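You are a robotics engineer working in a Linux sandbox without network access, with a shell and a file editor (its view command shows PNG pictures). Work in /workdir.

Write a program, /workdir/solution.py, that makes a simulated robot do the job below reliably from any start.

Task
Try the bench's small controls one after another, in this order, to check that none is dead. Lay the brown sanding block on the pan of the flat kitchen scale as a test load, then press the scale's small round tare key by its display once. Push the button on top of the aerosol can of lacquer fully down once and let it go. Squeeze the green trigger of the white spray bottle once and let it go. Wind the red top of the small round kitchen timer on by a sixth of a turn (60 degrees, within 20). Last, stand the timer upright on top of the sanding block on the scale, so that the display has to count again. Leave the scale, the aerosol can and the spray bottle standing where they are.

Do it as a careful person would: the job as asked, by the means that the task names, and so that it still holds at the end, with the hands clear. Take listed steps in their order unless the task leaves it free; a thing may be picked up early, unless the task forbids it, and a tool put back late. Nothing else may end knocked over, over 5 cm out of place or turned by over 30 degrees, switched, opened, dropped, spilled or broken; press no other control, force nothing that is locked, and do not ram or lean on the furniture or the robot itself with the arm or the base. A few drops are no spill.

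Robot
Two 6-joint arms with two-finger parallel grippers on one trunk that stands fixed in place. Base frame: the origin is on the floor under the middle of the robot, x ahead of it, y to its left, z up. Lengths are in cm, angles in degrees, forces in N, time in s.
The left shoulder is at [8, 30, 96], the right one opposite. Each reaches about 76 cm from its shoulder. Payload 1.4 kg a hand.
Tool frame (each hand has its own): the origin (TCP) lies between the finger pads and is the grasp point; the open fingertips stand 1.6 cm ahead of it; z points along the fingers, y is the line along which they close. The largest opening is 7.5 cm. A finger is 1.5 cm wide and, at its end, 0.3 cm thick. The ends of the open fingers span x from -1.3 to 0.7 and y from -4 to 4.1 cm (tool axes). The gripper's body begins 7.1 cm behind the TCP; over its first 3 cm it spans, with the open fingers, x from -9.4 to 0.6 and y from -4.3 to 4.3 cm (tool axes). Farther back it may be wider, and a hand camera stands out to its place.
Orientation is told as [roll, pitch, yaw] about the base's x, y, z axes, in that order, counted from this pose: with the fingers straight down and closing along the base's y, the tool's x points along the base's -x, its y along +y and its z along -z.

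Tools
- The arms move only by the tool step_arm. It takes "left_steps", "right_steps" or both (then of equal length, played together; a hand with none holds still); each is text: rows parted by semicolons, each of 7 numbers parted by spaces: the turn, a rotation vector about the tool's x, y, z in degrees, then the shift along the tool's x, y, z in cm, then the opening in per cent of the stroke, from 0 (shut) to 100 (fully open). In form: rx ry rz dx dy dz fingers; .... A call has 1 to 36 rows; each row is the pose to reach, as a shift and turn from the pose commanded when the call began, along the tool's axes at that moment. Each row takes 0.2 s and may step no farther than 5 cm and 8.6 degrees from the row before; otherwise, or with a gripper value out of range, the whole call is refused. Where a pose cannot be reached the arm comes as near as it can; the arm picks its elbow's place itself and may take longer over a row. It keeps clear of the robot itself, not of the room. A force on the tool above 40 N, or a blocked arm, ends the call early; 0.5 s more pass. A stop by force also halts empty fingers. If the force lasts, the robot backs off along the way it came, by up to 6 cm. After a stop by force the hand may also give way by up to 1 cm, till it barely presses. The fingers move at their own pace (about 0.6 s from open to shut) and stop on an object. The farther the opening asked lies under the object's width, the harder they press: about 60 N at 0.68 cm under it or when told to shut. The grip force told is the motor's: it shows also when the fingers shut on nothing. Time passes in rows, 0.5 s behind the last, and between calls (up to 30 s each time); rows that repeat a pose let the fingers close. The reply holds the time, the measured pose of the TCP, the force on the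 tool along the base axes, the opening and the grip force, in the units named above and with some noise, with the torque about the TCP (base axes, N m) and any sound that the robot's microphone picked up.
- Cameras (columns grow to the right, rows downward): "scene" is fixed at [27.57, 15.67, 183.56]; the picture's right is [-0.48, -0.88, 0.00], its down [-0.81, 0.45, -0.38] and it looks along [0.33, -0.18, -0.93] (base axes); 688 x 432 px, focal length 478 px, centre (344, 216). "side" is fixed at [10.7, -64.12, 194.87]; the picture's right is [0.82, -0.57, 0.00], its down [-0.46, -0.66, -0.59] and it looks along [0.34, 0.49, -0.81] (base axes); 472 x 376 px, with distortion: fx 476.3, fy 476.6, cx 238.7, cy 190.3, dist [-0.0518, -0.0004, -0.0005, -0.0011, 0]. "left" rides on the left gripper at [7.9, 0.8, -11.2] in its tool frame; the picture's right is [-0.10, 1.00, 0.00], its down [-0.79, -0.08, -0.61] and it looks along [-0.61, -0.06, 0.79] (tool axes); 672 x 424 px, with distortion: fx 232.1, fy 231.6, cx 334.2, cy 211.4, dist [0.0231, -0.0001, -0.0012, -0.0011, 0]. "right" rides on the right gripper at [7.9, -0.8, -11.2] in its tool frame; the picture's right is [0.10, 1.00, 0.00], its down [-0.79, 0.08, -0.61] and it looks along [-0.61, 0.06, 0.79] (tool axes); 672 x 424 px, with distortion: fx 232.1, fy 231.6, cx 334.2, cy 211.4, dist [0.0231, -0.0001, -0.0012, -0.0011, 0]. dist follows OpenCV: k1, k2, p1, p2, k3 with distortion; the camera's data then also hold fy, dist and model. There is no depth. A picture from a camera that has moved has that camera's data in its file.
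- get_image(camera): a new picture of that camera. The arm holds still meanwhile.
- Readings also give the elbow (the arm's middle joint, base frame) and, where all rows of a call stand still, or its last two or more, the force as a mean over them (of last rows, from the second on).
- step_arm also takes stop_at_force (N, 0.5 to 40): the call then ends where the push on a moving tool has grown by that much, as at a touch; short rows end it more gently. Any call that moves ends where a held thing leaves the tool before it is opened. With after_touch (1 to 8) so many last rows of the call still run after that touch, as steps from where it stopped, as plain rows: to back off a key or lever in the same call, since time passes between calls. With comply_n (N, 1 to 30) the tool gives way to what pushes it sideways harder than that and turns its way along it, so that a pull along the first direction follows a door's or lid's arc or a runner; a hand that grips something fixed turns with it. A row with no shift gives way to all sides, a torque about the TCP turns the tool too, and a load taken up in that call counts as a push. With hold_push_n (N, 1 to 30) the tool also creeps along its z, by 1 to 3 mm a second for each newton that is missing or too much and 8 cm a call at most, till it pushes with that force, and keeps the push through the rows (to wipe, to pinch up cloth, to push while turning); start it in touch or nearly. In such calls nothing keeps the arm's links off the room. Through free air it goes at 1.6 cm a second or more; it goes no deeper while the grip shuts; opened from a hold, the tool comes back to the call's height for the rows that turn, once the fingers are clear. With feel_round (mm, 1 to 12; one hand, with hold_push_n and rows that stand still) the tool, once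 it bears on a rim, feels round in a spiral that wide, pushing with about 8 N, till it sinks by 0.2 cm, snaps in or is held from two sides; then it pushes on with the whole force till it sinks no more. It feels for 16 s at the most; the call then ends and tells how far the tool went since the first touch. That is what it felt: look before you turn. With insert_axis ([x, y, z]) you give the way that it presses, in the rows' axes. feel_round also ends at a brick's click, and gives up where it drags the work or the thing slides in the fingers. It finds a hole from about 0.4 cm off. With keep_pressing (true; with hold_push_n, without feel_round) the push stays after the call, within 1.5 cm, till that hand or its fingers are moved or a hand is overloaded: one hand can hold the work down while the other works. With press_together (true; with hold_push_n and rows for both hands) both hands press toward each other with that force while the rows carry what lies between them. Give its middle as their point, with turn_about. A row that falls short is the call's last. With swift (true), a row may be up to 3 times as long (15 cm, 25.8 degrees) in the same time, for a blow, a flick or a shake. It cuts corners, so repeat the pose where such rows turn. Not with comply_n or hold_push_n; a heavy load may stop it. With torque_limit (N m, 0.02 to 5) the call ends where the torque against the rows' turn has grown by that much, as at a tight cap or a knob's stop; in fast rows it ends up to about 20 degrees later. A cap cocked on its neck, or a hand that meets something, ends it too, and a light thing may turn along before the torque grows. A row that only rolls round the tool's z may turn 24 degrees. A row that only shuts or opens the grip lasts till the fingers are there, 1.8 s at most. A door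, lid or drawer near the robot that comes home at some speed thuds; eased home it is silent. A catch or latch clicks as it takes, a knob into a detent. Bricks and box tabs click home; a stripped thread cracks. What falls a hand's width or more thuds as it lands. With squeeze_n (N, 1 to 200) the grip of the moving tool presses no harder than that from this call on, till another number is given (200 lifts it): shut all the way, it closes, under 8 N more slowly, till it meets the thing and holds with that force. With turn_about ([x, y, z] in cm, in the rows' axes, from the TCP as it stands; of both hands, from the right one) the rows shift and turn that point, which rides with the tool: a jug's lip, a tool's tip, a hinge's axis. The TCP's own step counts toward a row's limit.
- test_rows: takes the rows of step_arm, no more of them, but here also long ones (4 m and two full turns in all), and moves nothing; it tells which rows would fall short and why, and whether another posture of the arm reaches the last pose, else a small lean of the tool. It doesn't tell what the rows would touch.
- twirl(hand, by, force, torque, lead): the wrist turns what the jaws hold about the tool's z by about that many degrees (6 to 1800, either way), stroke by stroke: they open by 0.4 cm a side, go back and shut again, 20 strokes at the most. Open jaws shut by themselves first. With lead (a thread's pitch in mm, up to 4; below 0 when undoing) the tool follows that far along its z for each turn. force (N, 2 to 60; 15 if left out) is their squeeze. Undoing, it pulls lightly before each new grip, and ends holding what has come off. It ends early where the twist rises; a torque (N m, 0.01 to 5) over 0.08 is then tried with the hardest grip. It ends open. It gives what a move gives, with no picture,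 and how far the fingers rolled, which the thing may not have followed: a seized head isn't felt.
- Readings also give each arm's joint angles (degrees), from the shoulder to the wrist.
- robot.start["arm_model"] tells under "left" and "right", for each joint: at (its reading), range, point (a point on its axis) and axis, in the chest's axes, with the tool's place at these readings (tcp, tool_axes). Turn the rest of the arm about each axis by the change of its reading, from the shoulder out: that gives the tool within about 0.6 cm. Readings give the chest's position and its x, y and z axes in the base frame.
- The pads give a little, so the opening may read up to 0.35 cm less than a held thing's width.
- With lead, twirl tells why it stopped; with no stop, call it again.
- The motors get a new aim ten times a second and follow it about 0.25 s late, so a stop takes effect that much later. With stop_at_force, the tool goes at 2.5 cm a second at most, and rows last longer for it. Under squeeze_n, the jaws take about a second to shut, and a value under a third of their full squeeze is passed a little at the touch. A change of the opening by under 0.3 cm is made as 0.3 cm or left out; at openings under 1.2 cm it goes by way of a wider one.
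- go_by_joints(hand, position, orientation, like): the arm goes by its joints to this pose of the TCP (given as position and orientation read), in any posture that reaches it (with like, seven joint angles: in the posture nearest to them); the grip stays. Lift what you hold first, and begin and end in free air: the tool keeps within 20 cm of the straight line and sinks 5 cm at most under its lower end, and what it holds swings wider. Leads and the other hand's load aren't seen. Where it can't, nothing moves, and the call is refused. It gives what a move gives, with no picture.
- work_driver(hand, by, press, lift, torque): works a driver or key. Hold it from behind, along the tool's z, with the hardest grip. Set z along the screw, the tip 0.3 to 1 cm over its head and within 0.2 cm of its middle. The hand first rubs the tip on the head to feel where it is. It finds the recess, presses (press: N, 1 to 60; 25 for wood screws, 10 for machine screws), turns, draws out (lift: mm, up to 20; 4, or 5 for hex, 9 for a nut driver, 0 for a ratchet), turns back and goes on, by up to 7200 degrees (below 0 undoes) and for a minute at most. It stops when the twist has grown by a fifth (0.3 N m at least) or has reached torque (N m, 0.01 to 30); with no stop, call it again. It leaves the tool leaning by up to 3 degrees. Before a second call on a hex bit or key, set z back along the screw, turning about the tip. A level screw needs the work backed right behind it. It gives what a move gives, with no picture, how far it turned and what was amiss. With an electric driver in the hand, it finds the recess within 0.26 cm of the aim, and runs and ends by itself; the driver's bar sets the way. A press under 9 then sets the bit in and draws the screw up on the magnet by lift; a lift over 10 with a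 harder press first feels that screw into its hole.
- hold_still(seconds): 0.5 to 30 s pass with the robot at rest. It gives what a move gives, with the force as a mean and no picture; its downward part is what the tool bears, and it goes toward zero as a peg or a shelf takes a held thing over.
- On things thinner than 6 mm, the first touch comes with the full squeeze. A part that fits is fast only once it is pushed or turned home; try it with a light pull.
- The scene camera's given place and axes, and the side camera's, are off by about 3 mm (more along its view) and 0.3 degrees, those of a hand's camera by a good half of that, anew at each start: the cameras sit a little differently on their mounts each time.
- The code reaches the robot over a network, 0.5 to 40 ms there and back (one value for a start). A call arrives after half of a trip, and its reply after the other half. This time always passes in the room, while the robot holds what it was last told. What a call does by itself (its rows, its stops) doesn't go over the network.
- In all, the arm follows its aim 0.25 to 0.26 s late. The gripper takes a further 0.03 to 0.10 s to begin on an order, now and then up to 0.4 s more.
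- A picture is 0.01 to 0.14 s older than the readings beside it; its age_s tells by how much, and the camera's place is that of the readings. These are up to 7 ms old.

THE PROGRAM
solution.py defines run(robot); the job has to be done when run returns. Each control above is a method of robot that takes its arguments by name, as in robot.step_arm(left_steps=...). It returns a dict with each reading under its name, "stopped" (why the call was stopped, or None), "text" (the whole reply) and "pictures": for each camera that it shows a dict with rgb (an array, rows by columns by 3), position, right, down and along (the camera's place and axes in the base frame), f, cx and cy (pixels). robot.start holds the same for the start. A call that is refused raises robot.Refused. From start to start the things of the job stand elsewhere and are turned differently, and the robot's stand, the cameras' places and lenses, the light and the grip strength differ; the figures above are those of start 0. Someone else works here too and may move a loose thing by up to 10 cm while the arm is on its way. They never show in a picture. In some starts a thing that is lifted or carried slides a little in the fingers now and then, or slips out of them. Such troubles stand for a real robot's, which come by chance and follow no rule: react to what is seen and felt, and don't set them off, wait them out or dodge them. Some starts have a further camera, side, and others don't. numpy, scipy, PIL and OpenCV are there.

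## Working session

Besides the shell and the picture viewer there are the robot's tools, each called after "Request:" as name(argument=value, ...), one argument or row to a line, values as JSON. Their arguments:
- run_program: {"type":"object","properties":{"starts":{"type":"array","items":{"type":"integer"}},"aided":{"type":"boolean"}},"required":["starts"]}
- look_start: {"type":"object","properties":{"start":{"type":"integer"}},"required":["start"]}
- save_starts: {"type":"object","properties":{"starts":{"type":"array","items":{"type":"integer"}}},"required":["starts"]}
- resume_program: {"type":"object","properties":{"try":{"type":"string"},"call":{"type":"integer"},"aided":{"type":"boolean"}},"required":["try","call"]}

Start 0 reads:
time_s: 0.0
left_position: [39.79, 30.07, 88.53]
left_orientation: [-0.3, -0.4, 0.0]
left_ft_force: [0.0, 0.0, 0.4]
left_ft_torque: [0.0, 0.0, 0.0]
left_opening: 7.49
left_grip_force: 0.1
left_joint angles: [-0.3, 26.6, 0.0, 93.3, 59.7, 89.7, -0.3]
left_elbow: [19.8, 30.1, 119.6]
right_position: [30.58, -29.81, 88.41]
right_orientation: [0.4, -0.1, 0.5]
right_ft_force: [-0.5, -0.6, 0.0]
right_ft_torque: [0.0, -0.01, -0.01]
right_opening: 7.49
right_grip_force: 0.1
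right_joint angles: [0.2, 8.0, 0.0, 118.3, 53.6, 89.6, -0.3]
right_elbow: [11.73, -29.99, 122.11]
chest position: [-0.01, -0.01, 96.01]
chest axes: [[1.0, 0.0, 0.0], [0.0, 1.0, 0.0], [0.0, 0.0, 1.0]]
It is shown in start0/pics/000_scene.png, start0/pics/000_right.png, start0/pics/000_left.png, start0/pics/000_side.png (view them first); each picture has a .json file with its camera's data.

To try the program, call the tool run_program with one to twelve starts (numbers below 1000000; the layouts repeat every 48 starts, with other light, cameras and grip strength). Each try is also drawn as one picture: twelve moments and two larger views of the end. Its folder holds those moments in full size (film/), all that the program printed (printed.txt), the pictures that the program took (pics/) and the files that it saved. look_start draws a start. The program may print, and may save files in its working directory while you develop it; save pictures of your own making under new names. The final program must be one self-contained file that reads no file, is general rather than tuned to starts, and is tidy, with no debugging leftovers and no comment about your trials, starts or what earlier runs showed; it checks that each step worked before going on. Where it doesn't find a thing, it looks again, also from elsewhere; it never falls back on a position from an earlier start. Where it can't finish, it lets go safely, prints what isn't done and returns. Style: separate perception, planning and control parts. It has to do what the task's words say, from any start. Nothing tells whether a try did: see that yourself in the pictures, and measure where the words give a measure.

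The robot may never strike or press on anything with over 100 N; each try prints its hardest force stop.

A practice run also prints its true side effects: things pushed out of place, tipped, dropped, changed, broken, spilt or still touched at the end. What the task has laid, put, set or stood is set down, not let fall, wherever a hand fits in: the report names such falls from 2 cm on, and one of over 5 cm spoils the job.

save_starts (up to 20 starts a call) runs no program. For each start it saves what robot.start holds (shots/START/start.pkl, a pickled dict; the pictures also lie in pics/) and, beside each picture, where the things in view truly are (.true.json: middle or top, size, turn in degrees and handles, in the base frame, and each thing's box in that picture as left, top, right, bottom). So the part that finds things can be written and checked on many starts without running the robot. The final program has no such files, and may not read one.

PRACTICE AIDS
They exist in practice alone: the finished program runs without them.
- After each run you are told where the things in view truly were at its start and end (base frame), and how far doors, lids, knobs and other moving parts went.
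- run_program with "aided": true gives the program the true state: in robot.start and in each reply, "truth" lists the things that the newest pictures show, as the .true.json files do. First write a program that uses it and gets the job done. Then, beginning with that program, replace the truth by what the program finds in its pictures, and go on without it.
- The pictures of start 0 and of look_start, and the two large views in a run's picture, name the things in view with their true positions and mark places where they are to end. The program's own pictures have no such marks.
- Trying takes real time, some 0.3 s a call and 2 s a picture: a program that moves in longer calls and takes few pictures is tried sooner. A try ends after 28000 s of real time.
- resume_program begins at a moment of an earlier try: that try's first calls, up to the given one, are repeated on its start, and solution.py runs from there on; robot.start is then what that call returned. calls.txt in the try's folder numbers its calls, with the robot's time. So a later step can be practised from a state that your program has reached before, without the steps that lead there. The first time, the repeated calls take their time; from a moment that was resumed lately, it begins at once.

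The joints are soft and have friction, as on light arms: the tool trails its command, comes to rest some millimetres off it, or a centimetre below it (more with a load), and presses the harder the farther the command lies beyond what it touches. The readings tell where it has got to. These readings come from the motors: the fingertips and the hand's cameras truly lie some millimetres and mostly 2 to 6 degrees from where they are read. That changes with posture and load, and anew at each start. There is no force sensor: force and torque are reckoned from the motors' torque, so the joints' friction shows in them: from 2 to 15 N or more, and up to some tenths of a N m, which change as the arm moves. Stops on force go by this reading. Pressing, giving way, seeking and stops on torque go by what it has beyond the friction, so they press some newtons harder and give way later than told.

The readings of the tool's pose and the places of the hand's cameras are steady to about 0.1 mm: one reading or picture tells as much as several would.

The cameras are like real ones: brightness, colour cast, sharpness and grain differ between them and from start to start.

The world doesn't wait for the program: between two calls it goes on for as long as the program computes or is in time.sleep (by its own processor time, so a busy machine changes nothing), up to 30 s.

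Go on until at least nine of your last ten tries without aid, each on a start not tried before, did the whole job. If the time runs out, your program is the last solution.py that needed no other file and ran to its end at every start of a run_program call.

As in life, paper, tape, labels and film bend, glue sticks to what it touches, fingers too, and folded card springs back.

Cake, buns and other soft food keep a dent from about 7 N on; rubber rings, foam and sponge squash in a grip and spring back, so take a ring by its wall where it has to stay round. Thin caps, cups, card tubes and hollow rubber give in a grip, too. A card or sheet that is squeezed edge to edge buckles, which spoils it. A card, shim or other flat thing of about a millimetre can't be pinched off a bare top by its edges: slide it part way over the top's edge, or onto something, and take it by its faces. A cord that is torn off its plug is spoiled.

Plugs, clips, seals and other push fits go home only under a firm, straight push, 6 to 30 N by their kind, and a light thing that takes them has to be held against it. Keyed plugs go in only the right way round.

```bash
cd /workdir; ls -laR . | head -60; nproc; free -g; python3 -c "import numpy, scipy, cv2, PIL; print(numpy.__version__, scipy.__version__, cv2.__version__, PIL.__version__)"; python3 --version; pip list 2>/dev/null
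```

```text
.:
total 16
drwxr-xr-x  4 agent agent 4096 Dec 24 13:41 .
drwxr-xr-x 22 root  root  4096 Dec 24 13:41 ..
drwxr-xr-x  2 agent agent 4096 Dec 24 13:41 pics
drwxr-xr-x  3 agent agent 4096 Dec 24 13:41 start0

./pics:
total 8
drwxr-xr-x 2 agent agent 4096 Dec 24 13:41 .
drwxr-xr-x 4 agent agent 4096 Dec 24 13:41 ..

./start0:
total 12
drwxr-xr-x 3 agent agent 4096 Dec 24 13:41 .
drwxr-xr-x 4 agent agent 4096 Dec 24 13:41 ..
drwxr-xr-x 2 agent agent 4096 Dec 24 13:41 pics

./start0/pics:
total 1356
drwxr-xr-x 2 agent agent   4096 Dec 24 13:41 .
drwxr-xr-x 3 agent agent   4096 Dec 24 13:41 ..
-rw-r--r-- 1 agent agent    275 Jan  1  1970 000_left.json
-rw-r--r-- 1 agent agent 312054 Jan  1  1970 000_left.png
-rw-r--r-- 1 agent agent    276 Jan  1  1970 000_right.json
-rw-r--r-- 1 agent agent 341731 Jan  1  1970 000_right.png
-rw-r--r-- 1 agent agent    196 Jan  1  1970 000_scene.json
-rw-r--r-- 1 agent agent 419851 Jan  1  1970 000_scene.png
-rw-r--r-- 1 agent agent    275 Jan  1  1970 000_side.json
-rw-r--r-- 1 agent agent 279851 Jan  1  1970 000_side.png
2
               total        used        free      shared  buff/cache   available
Mem:               3           0           3           0           0           3
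Swap:              0           0           0
2.3.5 1.16.1 4.12.0 12.3.0
Python 3.13.15
```

View /workdir/start0/pics/000_scene.png

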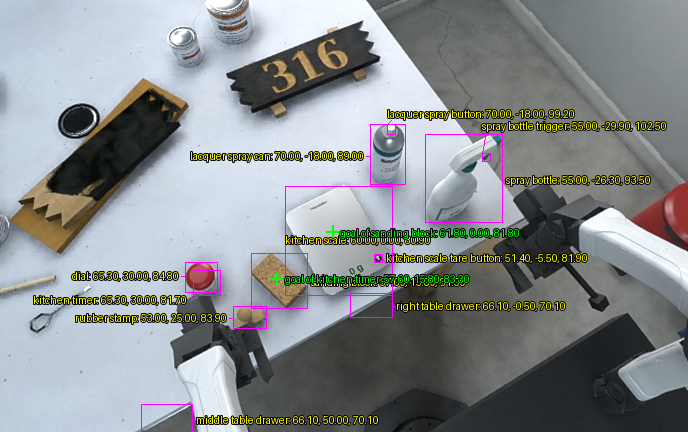

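View /workdir/start0/pics/000_right.png

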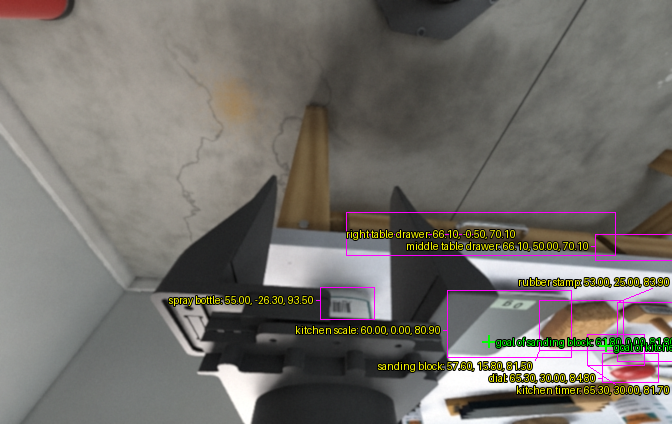

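View /workdir/start0/pics/000_left.png

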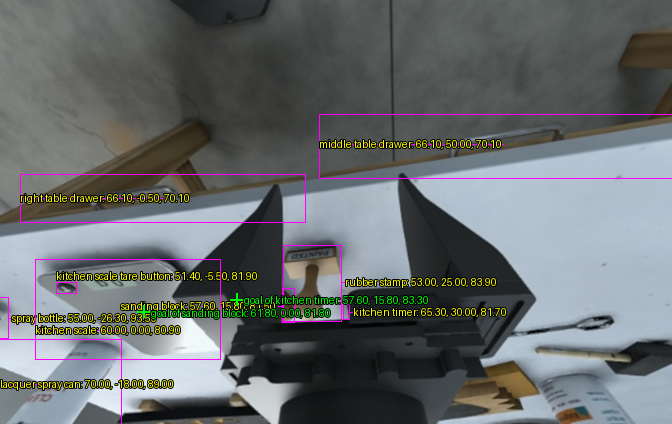

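View /workdir/start0/pics/000_side.png

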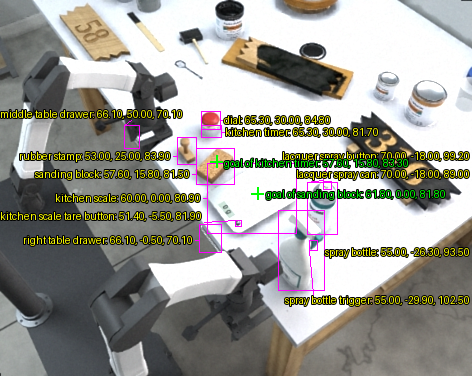

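Request:
save_starts(
  starts=[0,1,2,3,4,5,6,7,8,9,10,11,12,13,14,15,16,17,18,19],
)

```text
shots/0: start.pkl, pics/000_scene.true.json, pics/000_right.true.json, pics/000_left.true.json, pics/000_side.true.json
shots/1: start.pkl, pics/000_scene.true.json, pics/000_right.true.json, pics/000_left.true.json, pics/000_side.true.json
shots/2: start.pkl, pics/000_scene.true.json, pics/000_right.true.json, pics/000_left.true.json, pics/000_side.true.json
shots/3: start.pkl, pics/000_scene.true.json, pics/000_right.true.json, pics/000_left.true.json, pics/000_side.true.json
shots/4: start.pkl, pics/000_scene.true.json, pics/000_right.true.json, pics/000_left.true.json, pics/000_side.true.json
shots/5: start.pkl, pics/000_scene.true.json, pics/000_right.true.json, pics/000_left.true.json, pics/000_side.true.json
shots/6: start.pkl, pics/000_scene.true.json, pics/000_right.true.json, pics/000_left.true.json, pics/000_side.true.json
shots/7: start.pkl, pics/000_scene.true.json, pics/000_right.true.json, pics/000_left.true.json, pics/000_side.true.json
shots/8: start.pkl, pics/000_scene.true.json, pics/000_right.true.json, pics/000_left.true.json, pics/000_side.true.json
shots/9: start.pkl, pics/000_scene.true.json, pics/000_right.true.json, pics/000_left.true.json, pics/000_side.true.json
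shots/10: start.pkl, pics/000_scene.true.json, pics/000_right.true.json, pics/000_left.true.json, pics/000_side.true.json
shots/11: start.pkl, pics/000_scene.true.json, pics/000_right.true.json, pics/000_left.true.json, pics/000_side.true.json
shots/12: start.pkl, pics/000_scene.true.json, pics/000_right.true.json, pics/000_left.true.json, pics/000_side.true.json
shots/13: start.pkl, pics/000_scene.true.json, pics/000_right.true.json, pics/000_left.true.json, pics/000_side.true.json
shots/14: start.pkl, pics/000_scene.true.json, pics/000_right.true.json, pics/000_left.true.json, pics/000_side.true.json
shots/15: start.pkl, pics/000_scene.true.json, pics/000_right.true.json, pics/000_left.true.json, pics/000_side.true.json
shots/16: start.pkl, pics/000_scene.true.json, pics/000_right.true.json, pics/000_left.true.json, pics/000_side.true.json
shots/17: start.pkl, pics/000_scene.true.json, pics/000_right.true.json, pics/000_left.true.json, pics/000_side.true.json
shots/18: start.pkl, pics/000_scene.true.json, pics/000_right.true.json, pics/000_left.true.json, pics/000_side.true.json
shots/19: start.pkl, pics/000_scene.true.json, pics/000_right.true.json, pics/000_left.true.json, pics/000_side.true.json
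```

```bash
cd /workdir; cat start0/pics/*.json; ls -R shots | head -40; ls pics | head
```

```text
{"position": [31.76, 30.91, 99.73], "right": [0.0986, 0.9951, -0.0052], "down": [0.783, -0.0743, 0.6176], "along": [0.6142, -0.065, -0.7865], "f": 232.1, "cx": 334.2, "cy": 211.4, "fy": 231.6, "dist": [0.0231, -0.0001, -0.0012, -0.0011, 0], "model": "radial", "age_s": 0.078}{"position": [22.77, -30.77, 99.74], "right": [-0.1054, 0.9944, 0.0062], "down": [0.7854, 0.0794, 0.6138], "along": [0.6099, 0.0696, -0.7895], "f": 232.1, "cx": 334.2, "cy": 211.4, "fy": 231.6, "dist": [0.0231, -0.0001, -0.0012, -0.0011, 0], "model": "radial", "age_s": 0.077}{"position": [27.57, 15.67, 183.56], "right": [-0.4811, -0.8766, 0.0], "down": [-0.812, 0.4457, -0.3768], "along": [0.3303, -0.1813, -0.9263], "f": 478.0, "cx": 344.0, "cy": 216.0, "age_s": 0.066}{"position": [10.7, -64.12, 194.87], "right": [0.8225, -0.5688, 0.0], "down": [-0.459, -0.6638, -0.5905], "along": [0.3359, 0.4857, -0.807], "f": 476.3, "cx": 238.7, "cy": 190.3, "fy": 476.6, "dist": [-0.0518, -0.0004, -0.0005, -0.0011, 0], "model": "radial", "age_s": 0.067}shots:
0
1
10
11
12
13
14
15
16
17
18
19
2
3
4
5
6
7
8
9

shots/0:
pics
start.pkl

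shots/0/pics:
000_left.json
000_left.png
000_left.true.json
000_right.json
000_right.png
000_right.true.json
000_scene.json
000_scene.png
000_scene.true.json
000_side.json
000_side.png
000_side.true.json
```

Request:
save_starts(
  starts=[20,21,22,23,24,25,26,27,28,29,30,31,32,33,34,35,36,37,38,39],
)

```text
shots/20: start.pkl, pics/000_scene.true.json, pics/000_right.true.json, pics/000_left.true.json, pics/000_side.true.json
shots/21: start.pkl, pics/000_scene.true.json, pics/000_right.true.json, pics/000_left.true.json, pics/000_side.true.json
shots/22: start.pkl, pics/000_scene.true.json, pics/000_right.true.json, pics/000_left.true.json, pics/000_side.true.json
shots/23: start.pkl, pics/000_scene.true.json, pics/000_right.true.json, pics/000_left.true.json, pics/000_side.true.json
shots/24: start.pkl, pics/000_scene.true.json, pics/000_right.true.json, pics/000_left.true.json, pics/000_side.true.json
shots/25: start.pkl, pics/000_scene.true.json, pics/000_right.true.json, pics/000_left.true.json, pics/000_side.true.json
shots/26: start.pkl, pics/000_scene.true.json, pics/000_right.true.json, pics/000_left.true.json, pics/000_side.true.json
shots/27: start.pkl, pics/000_scene.true.json, pics/000_right.true.json, pics/000_left.true.json, pics/000_side.true.json
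shots/28: start.pkl, pics/000_scene.true.json, pics/000_right.true.json, pics/000_left.true.json, pics/000_side.true.json
shots/29: start.pkl, pics/000_scene.true.json, pics/000_right.true.json, pics/000_left.true.json, pics/000_side.true.json
shots/30: start.pkl, pics/000_scene.true.json, pics/000_right.true.json, pics/000_left.true.json, pics/000_side.true.json
shots/31: start.pkl, pics/000_scene.true.json, pics/000_right.true.json, pics/000_left.true.json, pics/000_side.true.json
shots/32: start.pkl, pics/000_scene.true.json, pics/000_right.true.json, pics/000_left.true.json, pics/000_side.true.json
shots/33: start.pkl, pics/000_scene.true.json, pics/000_right.true.json, pics/000_left.true.json, pics/000_side.true.json
shots/34: start.pkl, pics/000_scene.true.json, pics/000_right.true.json, pics/000_left.true.json, pics/000_side.true.json
shots/35: start.pkl, pics/000_scene.true.json, pics/000_right.true.json, pics/000_left.true.json, pics/000_side.true.json
shots/36: start.pkl, pics/000_scene.true.json, pics/000_right.true.json, pics/000_left.true.json, pics/000_side.true.json
shots/37: start.pkl, pics/000_scene.true.json, pics/000_right.true.json, pics/000_left.true.json, pics/000_side.true.json
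shots/38: start.pkl, pics/000_scene.true.json, pics/000_right.true.json, pics/000_left.true.json, pics/000_side.true.json
shots/39: start.pkl, pics/000_scene.true.json, pics/000_right.true.json, pics/000_left.true.json, pics/000_side.true.json
```

Request:
save_starts(
  starts=[40,41,42,43,44,45,46,47,48,49,50,51,52,53,54,55,56,57,58,59],
)

```text
shots/40: start.pkl, pics/000_scene.true.json, pics/000_right.true.json, pics/000_left.true.json, pics/000_side.true.json
shots/41: start.pkl, pics/000_scene.true.json, pics/000_right.true.json, pics/000_left.true.json, pics/000_side.true.json
shots/42: start.pkl, pics/000_scene.true.json, pics/000_right.true.json, pics/000_left.true.json, pics/000_side.true.json
shots/43: start.pkl, pics/000_scene.true.json, pics/000_right.true.json, pics/000_left.true.json, pics/000_side.true.json
shots/44: start.pkl, pics/000_scene.true.json, pics/000_right.true.json, pics/000_left.true.json, pics/000_side.true.json
shots/45: start.pkl, pics/000_scene.true.json, pics/000_right.true.json, pics/000_left.true.json, pics/000_side.true.json
shots/46: start.pkl, pics/000_scene.true.json, pics/000_right.true.json, pics/000_left.true.json, pics/000_side.true.json
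shots/47: start.pkl, pics/000_scene.true.json, pics/000_right.true.json, pics/000_left.true.json, pics/000_side.true.json
shots/48: start.pkl, pics/000_scene.true.json, pics/000_right.true.json, pics/000_left.true.json, pics/000_side.true.json
shots/49: start.pkl, pics/000_scene.true.json, pics/000_right.true.json, pics/000_left.true.json, pics/000_side.true.json
shots/50: start.pkl, pics/000_scene.true.json, pics/000_right.true.json, pics/000_left.true.json, pics/000_side.true.json
shots/51: start.pkl, pics/000_scene.true.json, pics/000_right.true.json, pics/000_left.true.json, pics/000_side.true.json
shots/52: start.pkl, pics/000_scene.true.json, pics/000_right.true.json, pics/000_left.true.json, pics/000_side.true.json
shots/53: start.pkl, pics/000_scene.true.json, pics/000_right.true.json, pics/000_left.true.json, pics/000_side.true.json
shots/54: start.pkl, pics/000_scene.true.json, pics/000_right.true.json, pics/000_left.true.json, pics/000_side.true.json
shots/55: start.pkl, pics/000_scene.true.json, pics/000_right.true.json, pics/000_left.true.json, pics/000_side.true.json
shots/56: start.pkl, pics/000_scene.true.json, pics/000_right.true.json, pics/000_left.true.json, pics/000_side.true.json
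shots/57: start.pkl, pics/000_scene.true.json, pics/000_right.true.json, pics/000_left.true.json, pics/000_side.true.json
shots/58: start.pkl, pics/000_scene.true.json, pics/000_right.true.json, pics/000_left.true.json, pics/000_side.true.json
shots/59: start.pkl, pics/000_scene.true.json, pics/000_right.true.json, pics/000_left.true.json, pics/000_side.true.json
```

```bash
cd /workdir; cat shots/0/pics/000_scene.true.json; echo; python3 -c "
import pickle
d=pickle.load(open('shots/0/start.pkl','rb'))
for k,v in d.items():
    if k=='pictures':
        for c,p in v.items(): print(c,{a:(b if a!='rgb' else b.shape) for a,b in p.items()})
    else: print(repr(k),':',v)
"
```

```text
{"time_s": 0.0, "things": [{"name": "sanding block", "centre": [57.6, 15.8, 81.5], "size": [11.0, 6.2, 3.0], "yaw": 18.0, "tilt": 0, "foot_top_z": [80.0, 83.0], "box": [251, 253, 307, 308]}, {"name": "kitchen scale pan", "top": [61.8, 0.0, 81.8], "size": [14.6, 14.0], "yaw": -90.0}, {"name": "kitchen scale tare button", "centre": [51.4, -5.5, 81.9], "handles": [[51.4, -5.5, 82.1]], "moves": "slides", "axis": [0.0, 0.0, -1.0], "now": -0.0, "shut_open": [0.0, 0.2], "box": [374, 254, 382, 262]}, {"name": "lacquer spray button", "centre": [70.0, -18.0, 99.2], "moves": "slides", "axis": [0.0, 0.0, -1.0], "now": -0.0, "shut_open": [0.0, 0.3], "box": [387, 124, 395, 134]}, {"name": "spray bottle trigger", "centre": [55.0, -29.9, 102.5], "handles": [[55.0, -30.6, 102.0]], "moves": "turns", "axis": [1.0, 0.0, 0.0], "pivot": [55.0, -29.5, 104.8], "now": -0.0, "shut_open": [0.0, 20.0], "box": [482, 153, 490, 161]}, {"name": "dial", "centre": [65.3, 30.0, 84.8], "moves": "turns", "axis": [0.0, 0.0, -1.0], "pivot": [65.3, 30.0, 83.9], "now": 0.0, "shut_open": [0.0, 355.0], "box": [185, 262, 217, 292]}, {"name":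 "kitchen timer", "centre": [65.3, 30.0, 81.7], "size": [6.2, 6.2, 3.4], "yaw": -104.0, "tilt": 0, "foot_top_z": [80.0, 83.4], "box": [193, 270, 220, 295]}, {"name": "rubber stamp", "centre": [53.0, 25.0, 83.9], "size": [6.2, 3.0, 7.8], "yaw": -90.0, "tilt": 0, "foot_top_z": [80.0, 87.8], "box": [233, 306, 266, 328]}, {"name": "spray bottle", "centre": [55.0, -26.3, 93.5], "size": [11.1, 5.8, 27.0], "yaw": 90.0, "tilt": 0, "foot_top_z": [80.0, 107.0], "box": [425, 134, 502, 222]}, {"name": "kitchen scale", "centre": [60.0, 0.0, 80.9], "size": [17.0, 22.0, 1.8], "yaw": -90.0, "tilt": 0, "foot_top_z": [80.0, 81.8], "box": [285, 186, 392, 295]}, {"name": "middle table drawer", "centre": [66.1, 50.0, 70.1], "handles": [[44.9, 50.0, 71.5]], "moves": "slides", "axis": [-1.0, 0.0, 0.0], "now": 0.0, "shut_open": [0.0, 32.0], "box": [141, 404, 192, 432]}, {"name": "lacquer spray can", "centre": [70.0, -18.0, 89.0], "size": [6.6, 6.6, 18.0], "yaw": -90.0, "tilt": 0, "foot_top_z": [80.0, 98.0], "box": [370, 124, 405, 184]}, {"name": "right table drawer", "centre": [66.1, -0.5, 70.1], "handles": [[44.9, -0.5, 71.5]], "moves": "slides", "axis": [-1.0, 0.0, 0.0], "now": 0.0, "shut_open": [0.0, 32.0], "box": [350, 293, 392, 317]}]}
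'stopped' : None
'text' : time_s: 0.0
left_position: [39.79, 30.07, 88.53]
left_orientation: [-0.3, -0.4, 0.0]
left_ft_force: [0.0, 0.0, 0.4]
left_ft_torque: [0.0, 0.0, 0.0]
left_opening: 7.49
left_grip_force: 0.1
left_joint angles: [-0.3, 26.6, 0.0, 93.3, 59.7, 89.7, -0.3]
left_elbow: [19.8, 30.1, 119.6]
right_position: [30.58, -29.81, 88.41]
right_orientation: [0.4, -0.1, 0.5]
right_ft_force: [-0.5, -0.6, 0.0]
right_ft_torque: [0.0, -0.01, -0.01]
right_opening: 7.49
right_grip_force: 0.1
right_joint angles: [0.2, 8.0, 0.0, 118.3, 53.6, 89.6, -0.3]
right_elbow: [11.73, -29.99, 122.11]
chest position: [-0.01, -0.01, 96.01]
chest axes: [[1.0, 0.0, 0.0], [0.0, 1.0, 0.0], [0.0, 0.0, 1.0]]
'time_s' : 0.0
'left_position' : [39.79, 30.07, 88.53]
'left_orientation' : [-0.3, -0.4, 0.0]
'left_ft_force' : [0.0, 0.0, 0.4]
'left_ft_torque' : [0.0, 0.0, 0.0]
'left_opening' : 7.49
'left_grip_force' : 0.1
'left_joint angles' : [-0.3, 26.6, 0.0, 93.3, 59.7, 89.7, -0.3]
'left_elbow' : [19.8, 30.1, 119.6]
'right_position' : [30.58, -29.81, 88.41]
'right_orientation' : [0.4, -0.1, 0.5]
'right_ft_force' : [-0.5, -0.6, 0.0]
'right_ft_torque' : [0.0, -0.01, -0.01]
'right_opening' : 7.49
'right_grip_force' : 0.1
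'right_joint angles' : [0.2, 8.0, 0.0, 118.3, 53.6, 89.6, -0.3]
'right_elbow' : [11.73, -29.99, 122.11]
'chest position' : [-0.01, -0.01, 96.01]
'chest axes' : [[1.0, 0.0, 0.0], [0.0, 1.0, 0.0], [0.0, 0.0, 1.0]]
scene {'position': array([ 27.57,  15.67, 183.56]), 'right': array([-0.4811, -0.8766,  0.    ]), 'down': array([-0.812 ,  0.4457, -0.3768]), 'along': array([ 0.3303, -0.1813, -0.9263]), 'f': 478.0, 'cx': 344.0, 'cy': 216.0, 'age_s': 0.066, 'rgb': (432, 688, 3)}
right {'position': array([ 22.77, -30.77,  99.74]), 'right': array([-0.1054,  0.9944,  0.0062]), 'down': array([0.7854, 0.0794, 0.6138]), 'along': array([ 0.6099,  0.0696, -0.7895]), 'f': 232.1, 'cx': 334.2, 'cy': 211.4, 'fy': 231.6, 'dist': array([ 0.0231, -0.0001, -0.0012, -0.0011,  0.    ]), 'model': 'radial', 'age_s': 0.077, 'rgb': (424, 672, 3)}
left {'position': array([31.76, 30.91, 99.73]), 'right': array([ 0.0986,  0.9951, -0.0052]), 'down': array([ 0.783 , -0.0743,  0.6176]), 'along': array([ 0.6142, -0.065 , -0.7865]), 'f': 232.1, 'cx': 334.2, 'cy': 211.4, 'fy': 231.6, 'dist': array([ 0.0231, -0.0001, -0.0012, -0.0011,  0.    ]), 'model': 'radial', 'age_s': 0.078, 'rgb': (424, 672, 3)}
side {'position': array([ 10.7 , -64.12, 194.87]), 'right': array([ 0.8225, -0.5688,  0.    ]), 'down': array([-0.459 , -0.6638, -0.5905]), 'along': array([ 0.3359,  0.4857, -0.807 ]), 'f': 476.3, 'cx': 238.7, 'cy': 190.3, 'fy': 476.6, 'dist': array([-0.0518, -0.0004, -0.0005, -0.0011,  0.    ]), 'model': 'radial', 'age_s': 0.067, 'rgb': (376, 472, 3)}
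'arm_model' : {'left': {'at': [-0.26, 26.63, 0.0, 93.3, 59.72, 89.69, -0.28], 'range': [[-148.0, 173.0], [-88.0, 118.0], [0.0, 0.0], [2.0, 175.0], [-88.0, 88.0], [2.0, 178.0], [-118.0, 118.0]], 'point': [[6.0, 30.0, -4.09], [8.0, 30.01, 0.0], [8.0, 30.01, 0.0], [19.83, 30.06, 23.6], [44.06, 30.17, 16.58], [48.06, 30.19, 9.2], [44.13, 30.15, 5.65]], 'axis': [[0.0, 0.0, -1.0], [-0.0045, 1.0, 0.0], [0.0, 0.0, 0.0], [-0.0045, 1.0, 0.0], [-0.0045, 1.0, 0.0], [1.0, 0.0045, 0.0061], [-0.0062, 0.0054, 1.0]], 'slides': [False, False, False, False, False, False, False], 'tcp': [39.81, 30.08, -7.48], 'tool_axes': [[-1.0, 0.0005, -0.0062], [0.0005, 1.0, -0.0054], [0.0062, -0.0054, -1.0]]}, 'right': {'at': [0.23, 8.01, 0.0, 118.34, 53.59, 89.62, -0.27], 'range': [[-148.0, 173.0], [-88.0, 118.0], [0.0, 0.0], [2.0, 175.0], [-88.0, 88.0], [2.0, 178.0], [-118.0, 118.0]], 'point': [[6.0, -30.0, -4.09], [8.0, -29.99, 0.0], [8.0, -29.99, 0.0], [11.68, -29.98, 26.14], [34.97, -29.88, 16.45], [38.93, -29.87, 9.06], [34.98, -29.86, 5.52]], 'axis': [[0.0, 0.0, 1.0], [-0.0039, 1.0, 0.0], [0.0, 0.0, 0.0], [-0.0039, 1.0, 0.0], [-0.0039, 1.0, 0.0], [-1.0, -0.0039, -0.0011], [0.0011, 0.0066, -1.0]], 'slides': [False, False, False, False, False, False, False], 'tcp': [30.59, -29.81, -7.58], 'tool_axes': [[-1.0, -0.0086, -0.0012], [-0.0086, 0.9999, 0.0066], [0.0011, 0.0066, -1.0]]}}
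```

```bash
cd /workdir; mkdir -p dev out; cat > dev/common.py <<'E'
import pickle, json, numpy as np, cv2, os
def load(s):
    return pickle.load(open(f'/workdir/shots/{s}/start.pkl','rb'))
def truth(s):
    out={}
    for c in ['scene','side','left','right']:
        p=f'/workdir/shots/{s}/pics/000_{c}.true.json'
        if os.path.exists(p):
            for t in json.load(open(p))['things']:
                out.setdefault(t['name'],t)
    return out
def save(name,rgb): cv2.imwrite('/workdir/out/'+name, np.ascontiguousarray(rgb[...,::-1]))
def grid(ims,cols):
    h=max(i.shape[0] for i in ims); w=max(i.shape[1] for i in ims)
    rows=(len(ims)+cols-1)//cols
    o=np.zeros((rows*h,cols*w,3),np.uint8)
    for k,i in enumerate(ims):
        o[k//cols*h:k//cols*h+i.shape[0],k%cols*w:k%cols*w+i.shape[1]]=i
    return o
E
cd dev; python3 -c "
from common import *
for s in range(60):
    t=truth(s); d=load(s)
    def f(n):
        if n not in t: return '   --'
        x=t[n]; return '%5.1f %5.1f %5.1f %4.0f'%(*x['centre'],x.get('yaw',0))
    print('%2d'%s,'|'.join(f(n) for n in ['kitchen scale','sanding block','kitchen timer','lacquer spray can','spray bottle','rubber stamp']), 'side' in d['pictures'])
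names=set()
for s in range(60): names|=set(truth(s))
print(names)
for n in names:
    print(n,set(tuple(truth(s)[n].get('size',[])) for s in range(60) if n in truth(s)))
"
```

```text
 0  60.0   0.0  80.9  -90| 57.6  15.8  81.5   18| 65.3  30.0  81.7 -104| 70.0 -18.0  89.0  -90| 55.0 -26.3  93.5   90| 53.0  25.0  83.9  -90 True
 1  55.0   5.0  80.9  -90| 44.2  20.7  81.5   -6| 72.2  23.0  81.7   24| 65.0 -13.0  89.0  -90| 50.0 -21.3  93.5   90| 48.0  30.0  83.9  -90 True
 2  50.0   5.0  80.9  -90| 40.5  20.4  81.5    0| 54.7  29.4  81.7  -49| 60.0 -13.0  89.0  -90| 45.0 -21.3  93.5   90| 43.0  30.0  83.9  -90 True
 3  55.0  -5.0  80.9  -90| 46.5  10.3  81.5  173| 63.6   9.6  81.7 -100| 65.0 -23.0  89.0  -90| 50.0 -31.3  93.5   90| 48.0  20.0  83.9  -90 True
 4  60.0  -5.0  80.9  -90| 56.5   8.9  81.5 -173| 65.4  18.6  81.7  -18| 70.0 -23.0  89.0  -90| 55.0 -31.3  93.5   90| 53.0  20.0  83.9  -90 True
 5  55.0  -5.0  80.9  -90| 48.0   9.0  81.5  -90| 63.3  17.6  81.7   -6| 65.0 -23.0  89.0  -90| 50.0 -31.3  93.5   90| 48.0  20.0  83.9  -90 True
 6  55.0  -5.0  80.9  -90| 48.5  10.8  81.5  -16| 61.3  16.0  81.7  -33| 65.0 -23.0  89.0  -90| 50.0 -31.3  93.5   90| 48.0  20.0  83.9  -90 True
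 7  60.0   5.0  80.9  -90| 53.0  19.0  81.5  -90| 70.0  21.1  81.7   94| 70.0 -13.0  89.0  -90| 55.0 -21.3  93.5   90| 53.0  30.0  83.9  -90 True
 8  55.0   5.0  80.9  -90| 48.0  19.0  81.5  -90| 64.5  34.7  81.7   47| 65.0 -13.0  89.0  -90| 50.0 -21.3  93.5   90| 48.0  30.0  83.9  -90 True
 9  60.0   0.0  80.9  -90| 49.1  16.8  81.5   -7| 69.6  26.1  81.7 -135| 70.0 -18.0  89.0  -90| 55.0 -26.3  93.5   90| 53.0  25.0  83.9  -90 True
10  55.0   0.0  80.9  -90| 43.4  14.0  81.5  -11| 62.9  13.7  81.7  178| 65.0 -18.0  89.0  -90| 50.0 -26.3  93.5   90| 48.0  25.0  83.9  -90 True
11  55.0  -5.0  80.9  -90| 46.3   8.9  81.5  168| 57.1  23.1  81.7   43| 65.0 -23.0  89.0  -90| 50.0 -31.3  93.5   90| 48.0  20.0  83.9  -90 True
12  55.0   5.0  80.9  -90| 48.0  19.0  81.5  -90| 62.5  28.3  81.7   61| 65.0 -13.0  89.0  -90| 50.0 -21.3  93.5   90| 48.0  30.0  83.9  -90 True
13  50.0  -5.0  80.9  -90| 45.8  10.2  81.5 -172| 58.4  26.0  81.7  -75| 60.0 -23.0  89.0  -90| 45.0 -31.3  93.5   90| 43.0  20.0  83.9  -90 True
14  50.0   0.0  80.9  -90| 43.0  14.0  81.5  -90| 57.0  20.6  81.7 -152| 60.0 -18.0  89.0  -90| 45.0 -26.3  93.5   90| 43.0  25.0  83.9  -90 True
15  50.0   5.0  80.9  -90| 46.2  20.0  81.5  176| 60.7  27.2  81.7   56| 60.0 -13.0  89.0  -90| 45.0 -21.3  93.5   90| 43.0  30.0  83.9  -90 True
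16  50.0  -5.0  80.9  -90| 38.6  10.9  81.5   19| 58.0  15.8  81.7  -49| 60.0 -23.0  89.0  -90| 45.0 -31.3  93.5   90| 43.0  20.0  83.9  -90 True
17  60.0   0.0  80.9  -90| 50.9  16.1  81.5 -174| 67.6  30.1  81.7    8| 70.0 -18.0  89.0  -90| 55.0 -26.3  93.5   90| 53.0  25.0  83.9  -90 True
18  55.0   0.0  80.9  -90| 48.0  14.0  81.5  -90| 61.9  24.5  81.7  -72| 65.0 -18.0  89.0  -90| 50.0 -26.3  93.5   90| 48.0  25.0  83.9  -90 True
19  55.0   0.0  80.9  -90| 48.0  14.0  81.5  -90| 68.4  14.9  81.7  125| 65.0 -18.0  89.0  -90| 50.0 -26.3  93.5   90| 48.0  25.0  83.9  -90 True
20  55.0   0.0  80.9  -90| 48.2  15.7  81.5  176| 60.2  17.6  81.7   34| 65.0 -18.0  89.0  -90| 50.0 -26.3  93.5   90| 48.0  25.0  83.9  -90 True
21  50.0   0.0  80.9  -90| 43.0  14.0  81.5  -90| 59.2  27.6  81.7 -100| 60.0 -18.0  89.0  -90| 45.1 -26.3  93.5   94| 43.0  25.0  83.9  -90 True
22  60.0  -5.0  80.9  -90| 48.4   9.5  81.5    8| 67.2  23.1  81.7 -127| 70.0 -23.0  89.0  -90| 55.0 -31.3  93.5   90| 53.0  20.0  83.9  -90 True
23  60.0   0.0  80.9  -90| 50.0  15.5  81.5 -177| 70.9  21.4  81.7  151| 70.0 -18.0  89.0  -90| 55.0 -26.3  93.5   90| 53.0  25.0  83.9  -90 True
24  60.0   0.0  80.9  -90| 53.2  16.1  81.5  -13| 64.9  28.5  81.7  -61| 70.0 -18.0  89.0  -90| 55.0 -26.3  93.5   90| 53.0  25.0  83.9  -90 True
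25  55.0   5.0  80.9  -90| 53.1  20.3  81.5   18| 57.3  32.3  81.7   19| 65.0 -13.0  89.0  -90| 50.0 -21.3  93.5   90| 48.0  30.0  83.9  -90 True
26  60.0   5.0  80.9  -90| 55.4  19.1  81.5  168| 62.5  37.8  81.7 -147| 70.0 -13.0  89.0  -90| 55.0 -21.3  93.5   90| 53.0  30.0  83.9  -90 True
27  60.0   5.0  80.9  -90| 48.6  20.4  81.5  -14| 72.2  21.3  81.7  104| 70.0 -13.0  89.0  -90| 55.0 -21.3  93.5   90| 53.0  30.0  83.9  -90 True
28  60.0  -5.0  80.9  -90| 48.9  11.0  81.5  -14| 59.7  22.4  81.7   16| 70.0 -23.0  89.0  -90| 55.0 -31.3  93.5   90| 53.0  20.0  83.9  -90 True
29  55.0  -5.0  80.9  -90| 48.0   9.0  81.5  -90| 65.9  11.6  81.7   25| 65.0 -23.0  89.0  -90| 50.0 -31.3  93.5   90| 48.0  20.0  83.9  -90 True
30  50.0  -5.0  80.9  -90| 45.6   9.0  81.5   -2| 67.2  12.9  81.7 -176| 60.0 -23.0  89.0  -90| 45.0 -31.3  93.5   90| 43.0  20.0  83.9  -90 True
31  55.0   0.0  80.9  -90| 43.8  14.4  81.5   18| 65.1  27.6  81.7  -28| 65.0 -18.0  89.0  -90| 50.0 -26.3  93.5   90| 48.0  25.0  83.9  -90 True
32  55.0   0.0  80.9  -90| 50.7  14.4  81.5    6| 68.3  26.3  81.7  103| 65.0 -18.0  89.0  -90| 50.0 -26.3  93.5   90| 48.0  25.0  83.9  -90 True
33  55.0   0.0  80.9  -90| 48.0  14.0  81.5  -90| 59.9  22.7  81.7  -81| 65.0 -18.0  89.0  -90| 50.0 -26.3  93.5   90| 48.0  25.0  83.9  -90 True
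34  60.0   0.0  80.9  -90| 51.6  15.1  81.5   -8| 72.8  21.4  81.7  104| 70.0 -18.0  89.0  -90| 55.0 -26.3  93.5   90| 53.0  25.0  83.9  -90 True
35  50.0  -5.0  80.9  -90| 43.0   9.0  81.5  -90| 65.5  10.2  81.7  -12| 60.0 -23.0  89.0  -90| 45.0 -31.3  93.5   90| 43.0  20.0  83.9  -90 True
36  55.0  -5.0  80.9  -90| 48.0   9.0  81.5  -90| 56.5  22.7  81.7  -26| 65.0 -23.0  89.0  -90| 50.0 -31.3  93.5   90| 48.0  20.0  83.9  -90 True
37  60.0  -5.0  80.9  -90| 50.3  10.4  81.5  160| 64.0  16.7  81.7  -80| 70.0 -23.0  89.0  -90| 55.0 -31.3  93.5   90| 53.0  20.0  83.9  -90 True
38  60.0   0.0  80.9  -90| 55.5  13.9  81.5  172| 66.8  19.7  81.7  162| 70.0 -18.0  89.0  -90| 55.0 -26.3  93.5   90| 53.0  25.0  83.9  -90 True
39  50.0  -5.0  80.9  -90| 41.1   9.6  81.5   17| 65.4  13.1  81.7 -179| 60.0 -23.0  89.0  -90| 45.0 -31.3  93.5   90| 43.0  20.0  83.9  -90 True
40  50.0   5.0  80.9  -90| 38.7  20.9  81.5   -1| 51.8  20.8  81.7  127| 60.0 -13.0  89.0  -90| 45.0 -21.3  93.5   90| 43.0  30.0  83.9  -90 True
41  50.0   5.0  80.9  -90| 43.2  20.7  81.5  -11| 58.7  18.9  81.7  -71| 60.0 -13.0  89.0  -90| 45.0 -21.3  93.5   90| 43.0  30.0  83.9  -90 True
42  55.0  -5.0  80.9  -90| 48.0   9.0  81.5  -90| 71.6  12.5  81.7 -108| 65.0 -23.0  89.0  -90| 50.0 -31.3  93.5   90| 48.0  20.0  83.9  -90 True
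43  50.0   0.0  80.9  -90| 39.7  14.0  81.5   11| 60.8  23.2  81.7 -149| 60.0 -18.0  89.0  -90| 45.0 -26.3  93.5   90| 43.0  25.0  83.9  -90 True
44  50.0   0.0  80.9  -90| 43.0  14.0  81.5  -90| 59.5  26.5  81.7   29| 60.0 -18.0  89.0  -90| 45.0 -26.3  93.5   90| 43.0  25.0  83.9  -90 True
45  55.0  -5.0  80.9  -90| 48.0   9.0  81.5  -90| 70.2   9.7  81.7 -168| 65.0 -23.0  89.0  -90| 50.0 -31.3  93.5   90| 48.0  20.0  83.9  -90 True
46  55.0   5.0  80.9  -90| 50.5  20.2  81.5   -1| 67.5  31.0  81.7 -138| 65.0 -13.0  89.0  -90| 50.0 -21.3  93.5   90| 48.0  30.0  83.9  -90 True
47  55.0  -5.0  80.9  -90| 48.0   9.0  81.5  -90| 70.5  18.5  81.7  114| 65.0 -23.0  89.0  -90| 50.0 -31.3  93.5   90| 48.0  20.0  83.9  -90 True
48  60.0   0.0  80.9  -90| 57.6  15.8  81.5   18| 65.3  30.0  81.7 -104| 70.0 -18.0  89.0  -90| 55.0 -26.3  93.5   90| 53.0  25.0  83.9  -90 True
49  55.0   5.0  80.9  -90| 44.2  20.7  81.5   -6| 72.2  23.0  81.7   24| 65.0 -13.0  89.0  -90| 50.0 -21.3  93.5   90| 48.0  30.0  83.9  -90 True
50  50.0   5.0  80.9  -90| 40.5  20.4  81.5    0| 54.7  29.4  81.7  -49| 60.0 -13.0  89.0  -90| 45.0 -21.3  93.5   90| 43.0  30.0  83.9  -90 True
51  55.0  -5.0  80.9  -90| 46.5  10.3  81.5  173| 63.6   9.6  81.7 -100| 65.0 -23.0  89.0  -90| 50.0 -31.3  93.5   90| 48.0  20.0  83.9  -90 True
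52  60.0  -5.0  80.9  -90| 56.5   8.9  81.5 -173| 65.4  18.6  81.7  -18| 70.0 -23.0  89.0  -90| 55.0 -31.3  93.5   90| 53.0  20.0  83.9  -90 True
53  55.0  -5.0  80.9  -90| 48.0   9.0  81.5  -90| 63.3  17.6  81.7   -6| 65.0 -23.0  89.0  -90| 50.0 -31.3  93.5   90| 48.0  20.0  83.9  -90 True
54  55.0  -5.0  80.9  -90| 48.5  10.8  81.5  -16| 61.3  16.0  81.7  -33| 65.0 -23.0  89.0  -90| 50.0 -31.3  93.5   90| 48.0  20.0  83.9  -90 True
55  60.0   5.0  80.9  -90| 53.0  19.0  81.5  -90| 70.0  21.1  81.7   94| 70.0 -13.0  89.0  -90| 55.0 -21.3  93.5   90| 53.0  30.0  83.9  -90 True
56  55.0   5.0  80.9  -90| 48.0  19.0  81.5  -90| 64.5  34.7  81.7   47| 65.0 -13.0  89.0  -90| 50.0 -21.3  93.5   90| 48.0  30.0  83.9  -90 True
57  60.0   0.0  80.9  -90| 49.1  16.8  81.5   -7| 69.6  26.1  81.7 -135| 70.0 -18.0  89.0  -90| 55.0 -26.3  93.5   90| 53.0  25.0  83.9  -90 True
58  55.0   0.0  80.9  -90| 43.4  14.0  81.5  -11| 62.9  13.7  81.7  178| 65.0 -18.0  89.0  -90| 50.0 -26.3  93.5   90| 48.0  25.0  83.9  -90 True
59  55.0  -5.0  80.9  -90| 46.3   8.9  81.5  168| 57.1  23.1  81.7   43| 65.0 -23.0  89.0  -90| 50.0 -31.3  93.5   90| 48.0  20.0  83.9  -90 True
{'lacquer spray button', 'right table drawer', 'paint can key', 'kitchen scale pan', 'spray bottle', 'dial', 'kitchen timer', 'middle table drawer', 'kitchen scale tare button', 'kitchen scale', 'lacquer spray can', 'spray bottle trigger', 'sanding block', 'rubber stamp'}
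lacquer spray button {()}
right table drawer {()}
paint can key {(14.5, 3.8, 0.8)}
kitchen scale pan {(14.6, 14.0)}
spray bottle {(11.1, 5.8, 27.0)}
dial {()}
kitchen timer {(6.2, 6.2, 3.4)}
middle table drawer {()}
kitchen scale tare button {()}
kitchen scale {(17.0, 22.0, 1.8)}
lacquer spray can {(6.6, 6.6, 18.0)}
spray bottle trigger {()}
sanding block {(11.0, 6.2, 3.0)}
rubber stamp {(6.2, 3.0, 7.8)}
```

```bash
cd /workdir/dev; python3 -c "
from common import *
for s in range(60):
    d=load(s); p=d['pictures']['scene']; q=d['pictures'].get('side'); l=d['pictures']['left']
    print(s,p['position'],p['along'],p['f'],p['rgb'].shape[:2],p.get('dist'),None if q is None else (q['position'],q['f']),l['f'],d['left_position'],d['right_position'],d['chest position'])
for k in range(0,12,6):
    save('g%d.png'%k,grid([load(s)['pictures']['scene']['rgb'] for s in range(k,k+6)],2))
" | head -30
```

```text
0 [ 27.57  15.67 183.56] [ 0.3303 -0.1813 -0.9263] 478.0 (432, 688) None (array([ 10.7 , -64.12, 194.87]), 476.3) 232.1 [39.79, 30.07, 88.53] [30.58, -29.81, 88.41] [-0.01, -0.01, 96.01]
1 [ 21.96   2.91 183.11] [ 0.2866 -0.0442 -0.957 ] 460.4 (432, 688) None (array([103.23,   7.89, 165.97]), 412.2) 232.1 [39.68, 29.76, 88.53] [30.83, -29.94, 88.46] [-0.01, -0.0, 96.01]
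2 [  7.66 -11.13 180.62] [ 0.4208  0.161  -0.8927] 593.5 (432, 688) None (array([ 92.49, -20.48, 163.29]), 476.3) 232.1 [39.85, 29.79, 88.41] [49.73, -30.15, 87.22] [-0.0, 0.0, 96.01]
3 [ 18.65  11.11 178.43] [ 0.3524 -0.2035 -0.9135] 415.8 (432, 688) None (array([ 48.2 , -69.93, 147.82]), 476.3) 232.1 [39.32, 29.72, 89.11] [30.63, -29.81, 88.45] [0.01, 0.02, 95.98]
4 [ 56.14 -13.39 184.04] [-0.0142  0.1028 -0.9946] 534.4 (432, 688) None (array([122.19,  -8.62, 195.02]), 476.3) 232.1 [39.76, 30.28, 88.5] [30.25, -30.0, 88.42] [-0.01, 0.02, 96.0]
5 [ 33.14  -4.11 182.94] [ 0.1745  0.0146 -0.9845] 561.1 (432, 688) None (array([ 99.65, -35.16, 152.64]), 461.3) 232.1 [39.88, 30.19, 88.42] [30.5, -29.96, 88.38] [-0.01, -0.0, 96.01]
6 [ 28.54  -3.06 182.26] [ 0.245  -0.0187 -0.9694] 503.9 (432, 688) None (array([111.51, -71.23, 168.04]), 476.3) 232.1 [39.75, 29.95, 88.49] [30.85, -29.97, 88.43] [-0.01, 0.02, 96.0]
7 [ 26.82  17.28 177.29] [ 0.3308 -0.2055 -0.921 ] 430.0 (432, 688) None (array([ 95.88, -28.59, 162.4 ]), 476.3) 232.1 [39.71, 29.75, 88.64] [39.77, -29.71, 88.55] [-0.0, 0.01, 96.01]
8 [ 21.24  17.52 185.29] [ 0.3342 -0.143  -0.9316] 494.1 (432, 688) None (array([111.5 , -34.61, 144.96]), 417.9) 232.1 [39.73, 29.94, 88.55] [30.65, -30.01, 88.48] [-0.0, -0.02, 96.0]
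9 [ 22.39 -14.94 181.58] [ 0.3104  0.1548 -0.9379] 476.3 (432, 688) None (array([ 95.55, -50.39, 152.02]), 476.3) 232.1 [39.87, 30.11, 88.46] [30.67, -30.19, 88.43] [0.02, -0.0, 95.98]
10 [ 24.33 -14.71 180.46] [ 0.3036  0.1929 -0.9331] 593.5 (432, 688) None (array([ 63.92, -65.43, 145.58]), 476.3) 232.1 [39.98, 29.88, 88.5] [30.68, -30.03, 88.48] [-0.01, 0.0, 96.01]
11 [ 36.    10.06 183.63] [ 0.1818 -0.1553 -0.971 ] 418.4 (432, 688) None (array([104.19,  -0.36, 157.66]), 441.0) 232.1 [39.77, 29.76, 88.64] [30.78, -29.75, 88.5] [-0.01, 0.02, 95.99]
12 [ 23.01 -11.51 183.13] [ 0.343   0.1905 -0.9198] 593.5 (432, 688) None (array([110.79,   1.05, 155.33]), 473.0) 232.1 [39.77, 30.26, 88.49] [30.63, -30.13, 88.43] [0.01, -0.01, 96.0]
13 [ 36.75 -14.78 186.52] [ 0.1389  0.1595 -0.9774] 523.1 (432, 688) None (array([103.26, -40.11, 198.18]), 476.3) 232.1 [39.83, 30.35, 88.54] [29.99, -24.6, 88.42] [0.01, -0.01, 95.99]
14 [ 29.38  -9.99 185.46] [ 0.1849  0.0877 -0.9788] 593.5 (432, 688) None (array([ 77.93, -67.4 , 143.44]), 476.3) 232.1 [39.79, 29.9, 88.51] [37.85, -41.01, 88.5] [-0.02, 0.01, 95.98]
15 [ 20.98 -19.9  181.05] [ 0.3078  0.2952 -0.9045] 593.5 (432, 688) None (array([ 94.89, -26.27, 163.16]), 476.3) 232.1 [39.85, 30.05, 88.5] [49.74, -30.24, 87.59] [-0.0, 0.01, 96.0]
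16 [ 16.97  -4.72 182.01] [ 0.2936  0.0016 -0.9559] 486.4 (432, 688) None (array([113.73,  -2.74, 191.96]), 476.3) 232.1 [39.72, 30.05, 88.62] [29.62, -24.69, 88.48] [0.01, 0.01, 95.99]
17 [ 26.57   2.02 185.38] [ 0.3009 -0.0115 -0.9536] 521.8 (432, 688) None (array([ 35.07, -62.24, 157.69]), 476.3) 232.1 [39.38, 30.39, 89.22] [30.57, -29.8, 88.44] [-0.01, 0.01, 96.01]
18 [ 24.99  13.5  181.4 ] [ 0.2997 -0.1707 -0.9386] 444.2 (432, 688) None (array([ -4.32, -50.07, 196.75]), 476.3) 232.1 [39.8, 30.15, 88.51] [30.56, -30.24, 88.46] [-0.01, -0.01, 96.0]
19 [ 35.9   11.92 183.74] [ 0.1784 -0.1466 -0.973 ] 432.0 (432, 688) None (array([119.28,   6.77, 143.8 ]), 423.6) 232.1 [39.89, 30.28, 88.58] [30.65, -30.1, 88.47] [0.02, -0.01, 95.99]
20 [ 21.2   11.62 179.42] [ 0.3217 -0.1868 -0.9282] 429.7 (432, 688) None (array([109.64,  27.36, 141.3 ]), 427.1) 232.1 [39.69, 30.05, 88.58] [30.71, -29.81, 88.43] [-0.01, 0.01, 95.98]
21 [ 1.7260e+01 -1.7000e-01  1.8786e+02] [ 0.2955 -0.0267 -0.955 ] 547.7 (432, 688) None (array([ -3.3 , -62.49, 202.22]), 476.3) 232.1 [39.62, 29.96, 88.42] [38.0, -40.81, 88.67] [0.01, -0.01, 96.0]
22 [ 24.59   2.58 183.31] [ 0.3197 -0.0636 -0.9454] 449.9 (432, 688) None (array([ 75.24, -68.69, 145.87]), 476.3) 232.1 [39.83, 30.15, 88.52] [30.43, -30.24, 88.45] [0.0, 0.01, 96.01]
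23 [ 48.37   9.46 185.8 ] [ 0.1115 -0.118  -0.9867] 395.9 (432, 688) None (array([ 92.51, -58.98, 144.23]), 476.3) 232.1 [39.76, 29.8, 88.54] [30.61, -30.15, 88.43] [0.0, -0.01, 96.01]
24 [ 14.73  -7.78 216.66] [ 0.2896  0.0592 -0.9553] 593.5 (432, 688) None (array([101.05,  10.62, 168.49]), 464.7) 232.1 [39.79, 30.28, 88.63] [30.62, -30.23, 88.46] [0.02, -0.02, 95.99]
25 [ 25.62   1.07 184.72] [ 0.2831  0.0299 -0.9586] 593.5 (432, 688) None (array([102.68,  -5.18, 165.67]), 471.9) 232.1 [39.48, 30.06, 88.72] [30.69, -29.98, 88.42] [0.0, 0.02, 96.01]
26 [ 29.29  25.79 184.65] [ 0.3318 -0.2341 -0.9139] 510.8 (432, 688) None (array([ 31.66, -58.64, 157.58]), 372.5) 232.1 [39.81, 30.31, 88.64] [39.83, -30.15, 88.46] [-0.01, -0.02, 95.99]
27 [ 32.04  -6.64 182.62] [ 0.2425  0.1225 -0.9624] 533.5 (432, 688) None (array([111.79, -36.21, 142.47]), 476.3) 232.1 [39.73, 30.05, 88.51] [39.98, -29.95, 88.57] [0.02, 0.01, 95.99]
28 [ 32.81 -12.18 183.61] [ 0.2403  0.1042 -0.9651] 593.5 (432, 688) None (array([119.86,  27.24, 190.13]), 476.3) 232.1 [39.4, 29.99, 89.12] [30.67, -29.82, 88.45] [0.01, -0.01, 96.0]
29 [ 29.45 -14.52 181.09] [ 0.2792  0.1331 -0.951 ] 593.5 (432, 688) None (array([ 99.35,  -2.04, 164.23]), 443.6) 232.1 [39.97, 29.98, 88.67] [30.82, -30.27, 88.47] [0.0, 0.01, 96.0]Exception ignored on flushing sys.stdout:
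BrokenPipeError: [Errno 32] Broken pipe
```

```bash
cd /workdir/dev; python3 -c "
from common import *
for k in range(0,24,6):
    save('g%d.png'%k,grid([load(s)['pictures']['scene']['rgb'] for s in range(k,k+6)],2))
    save('s%d.png'%k,grid([load(s)['pictures']['side']['rgb'] for s in range(k,k+6)],3))
"
```

```text
(no output)
```

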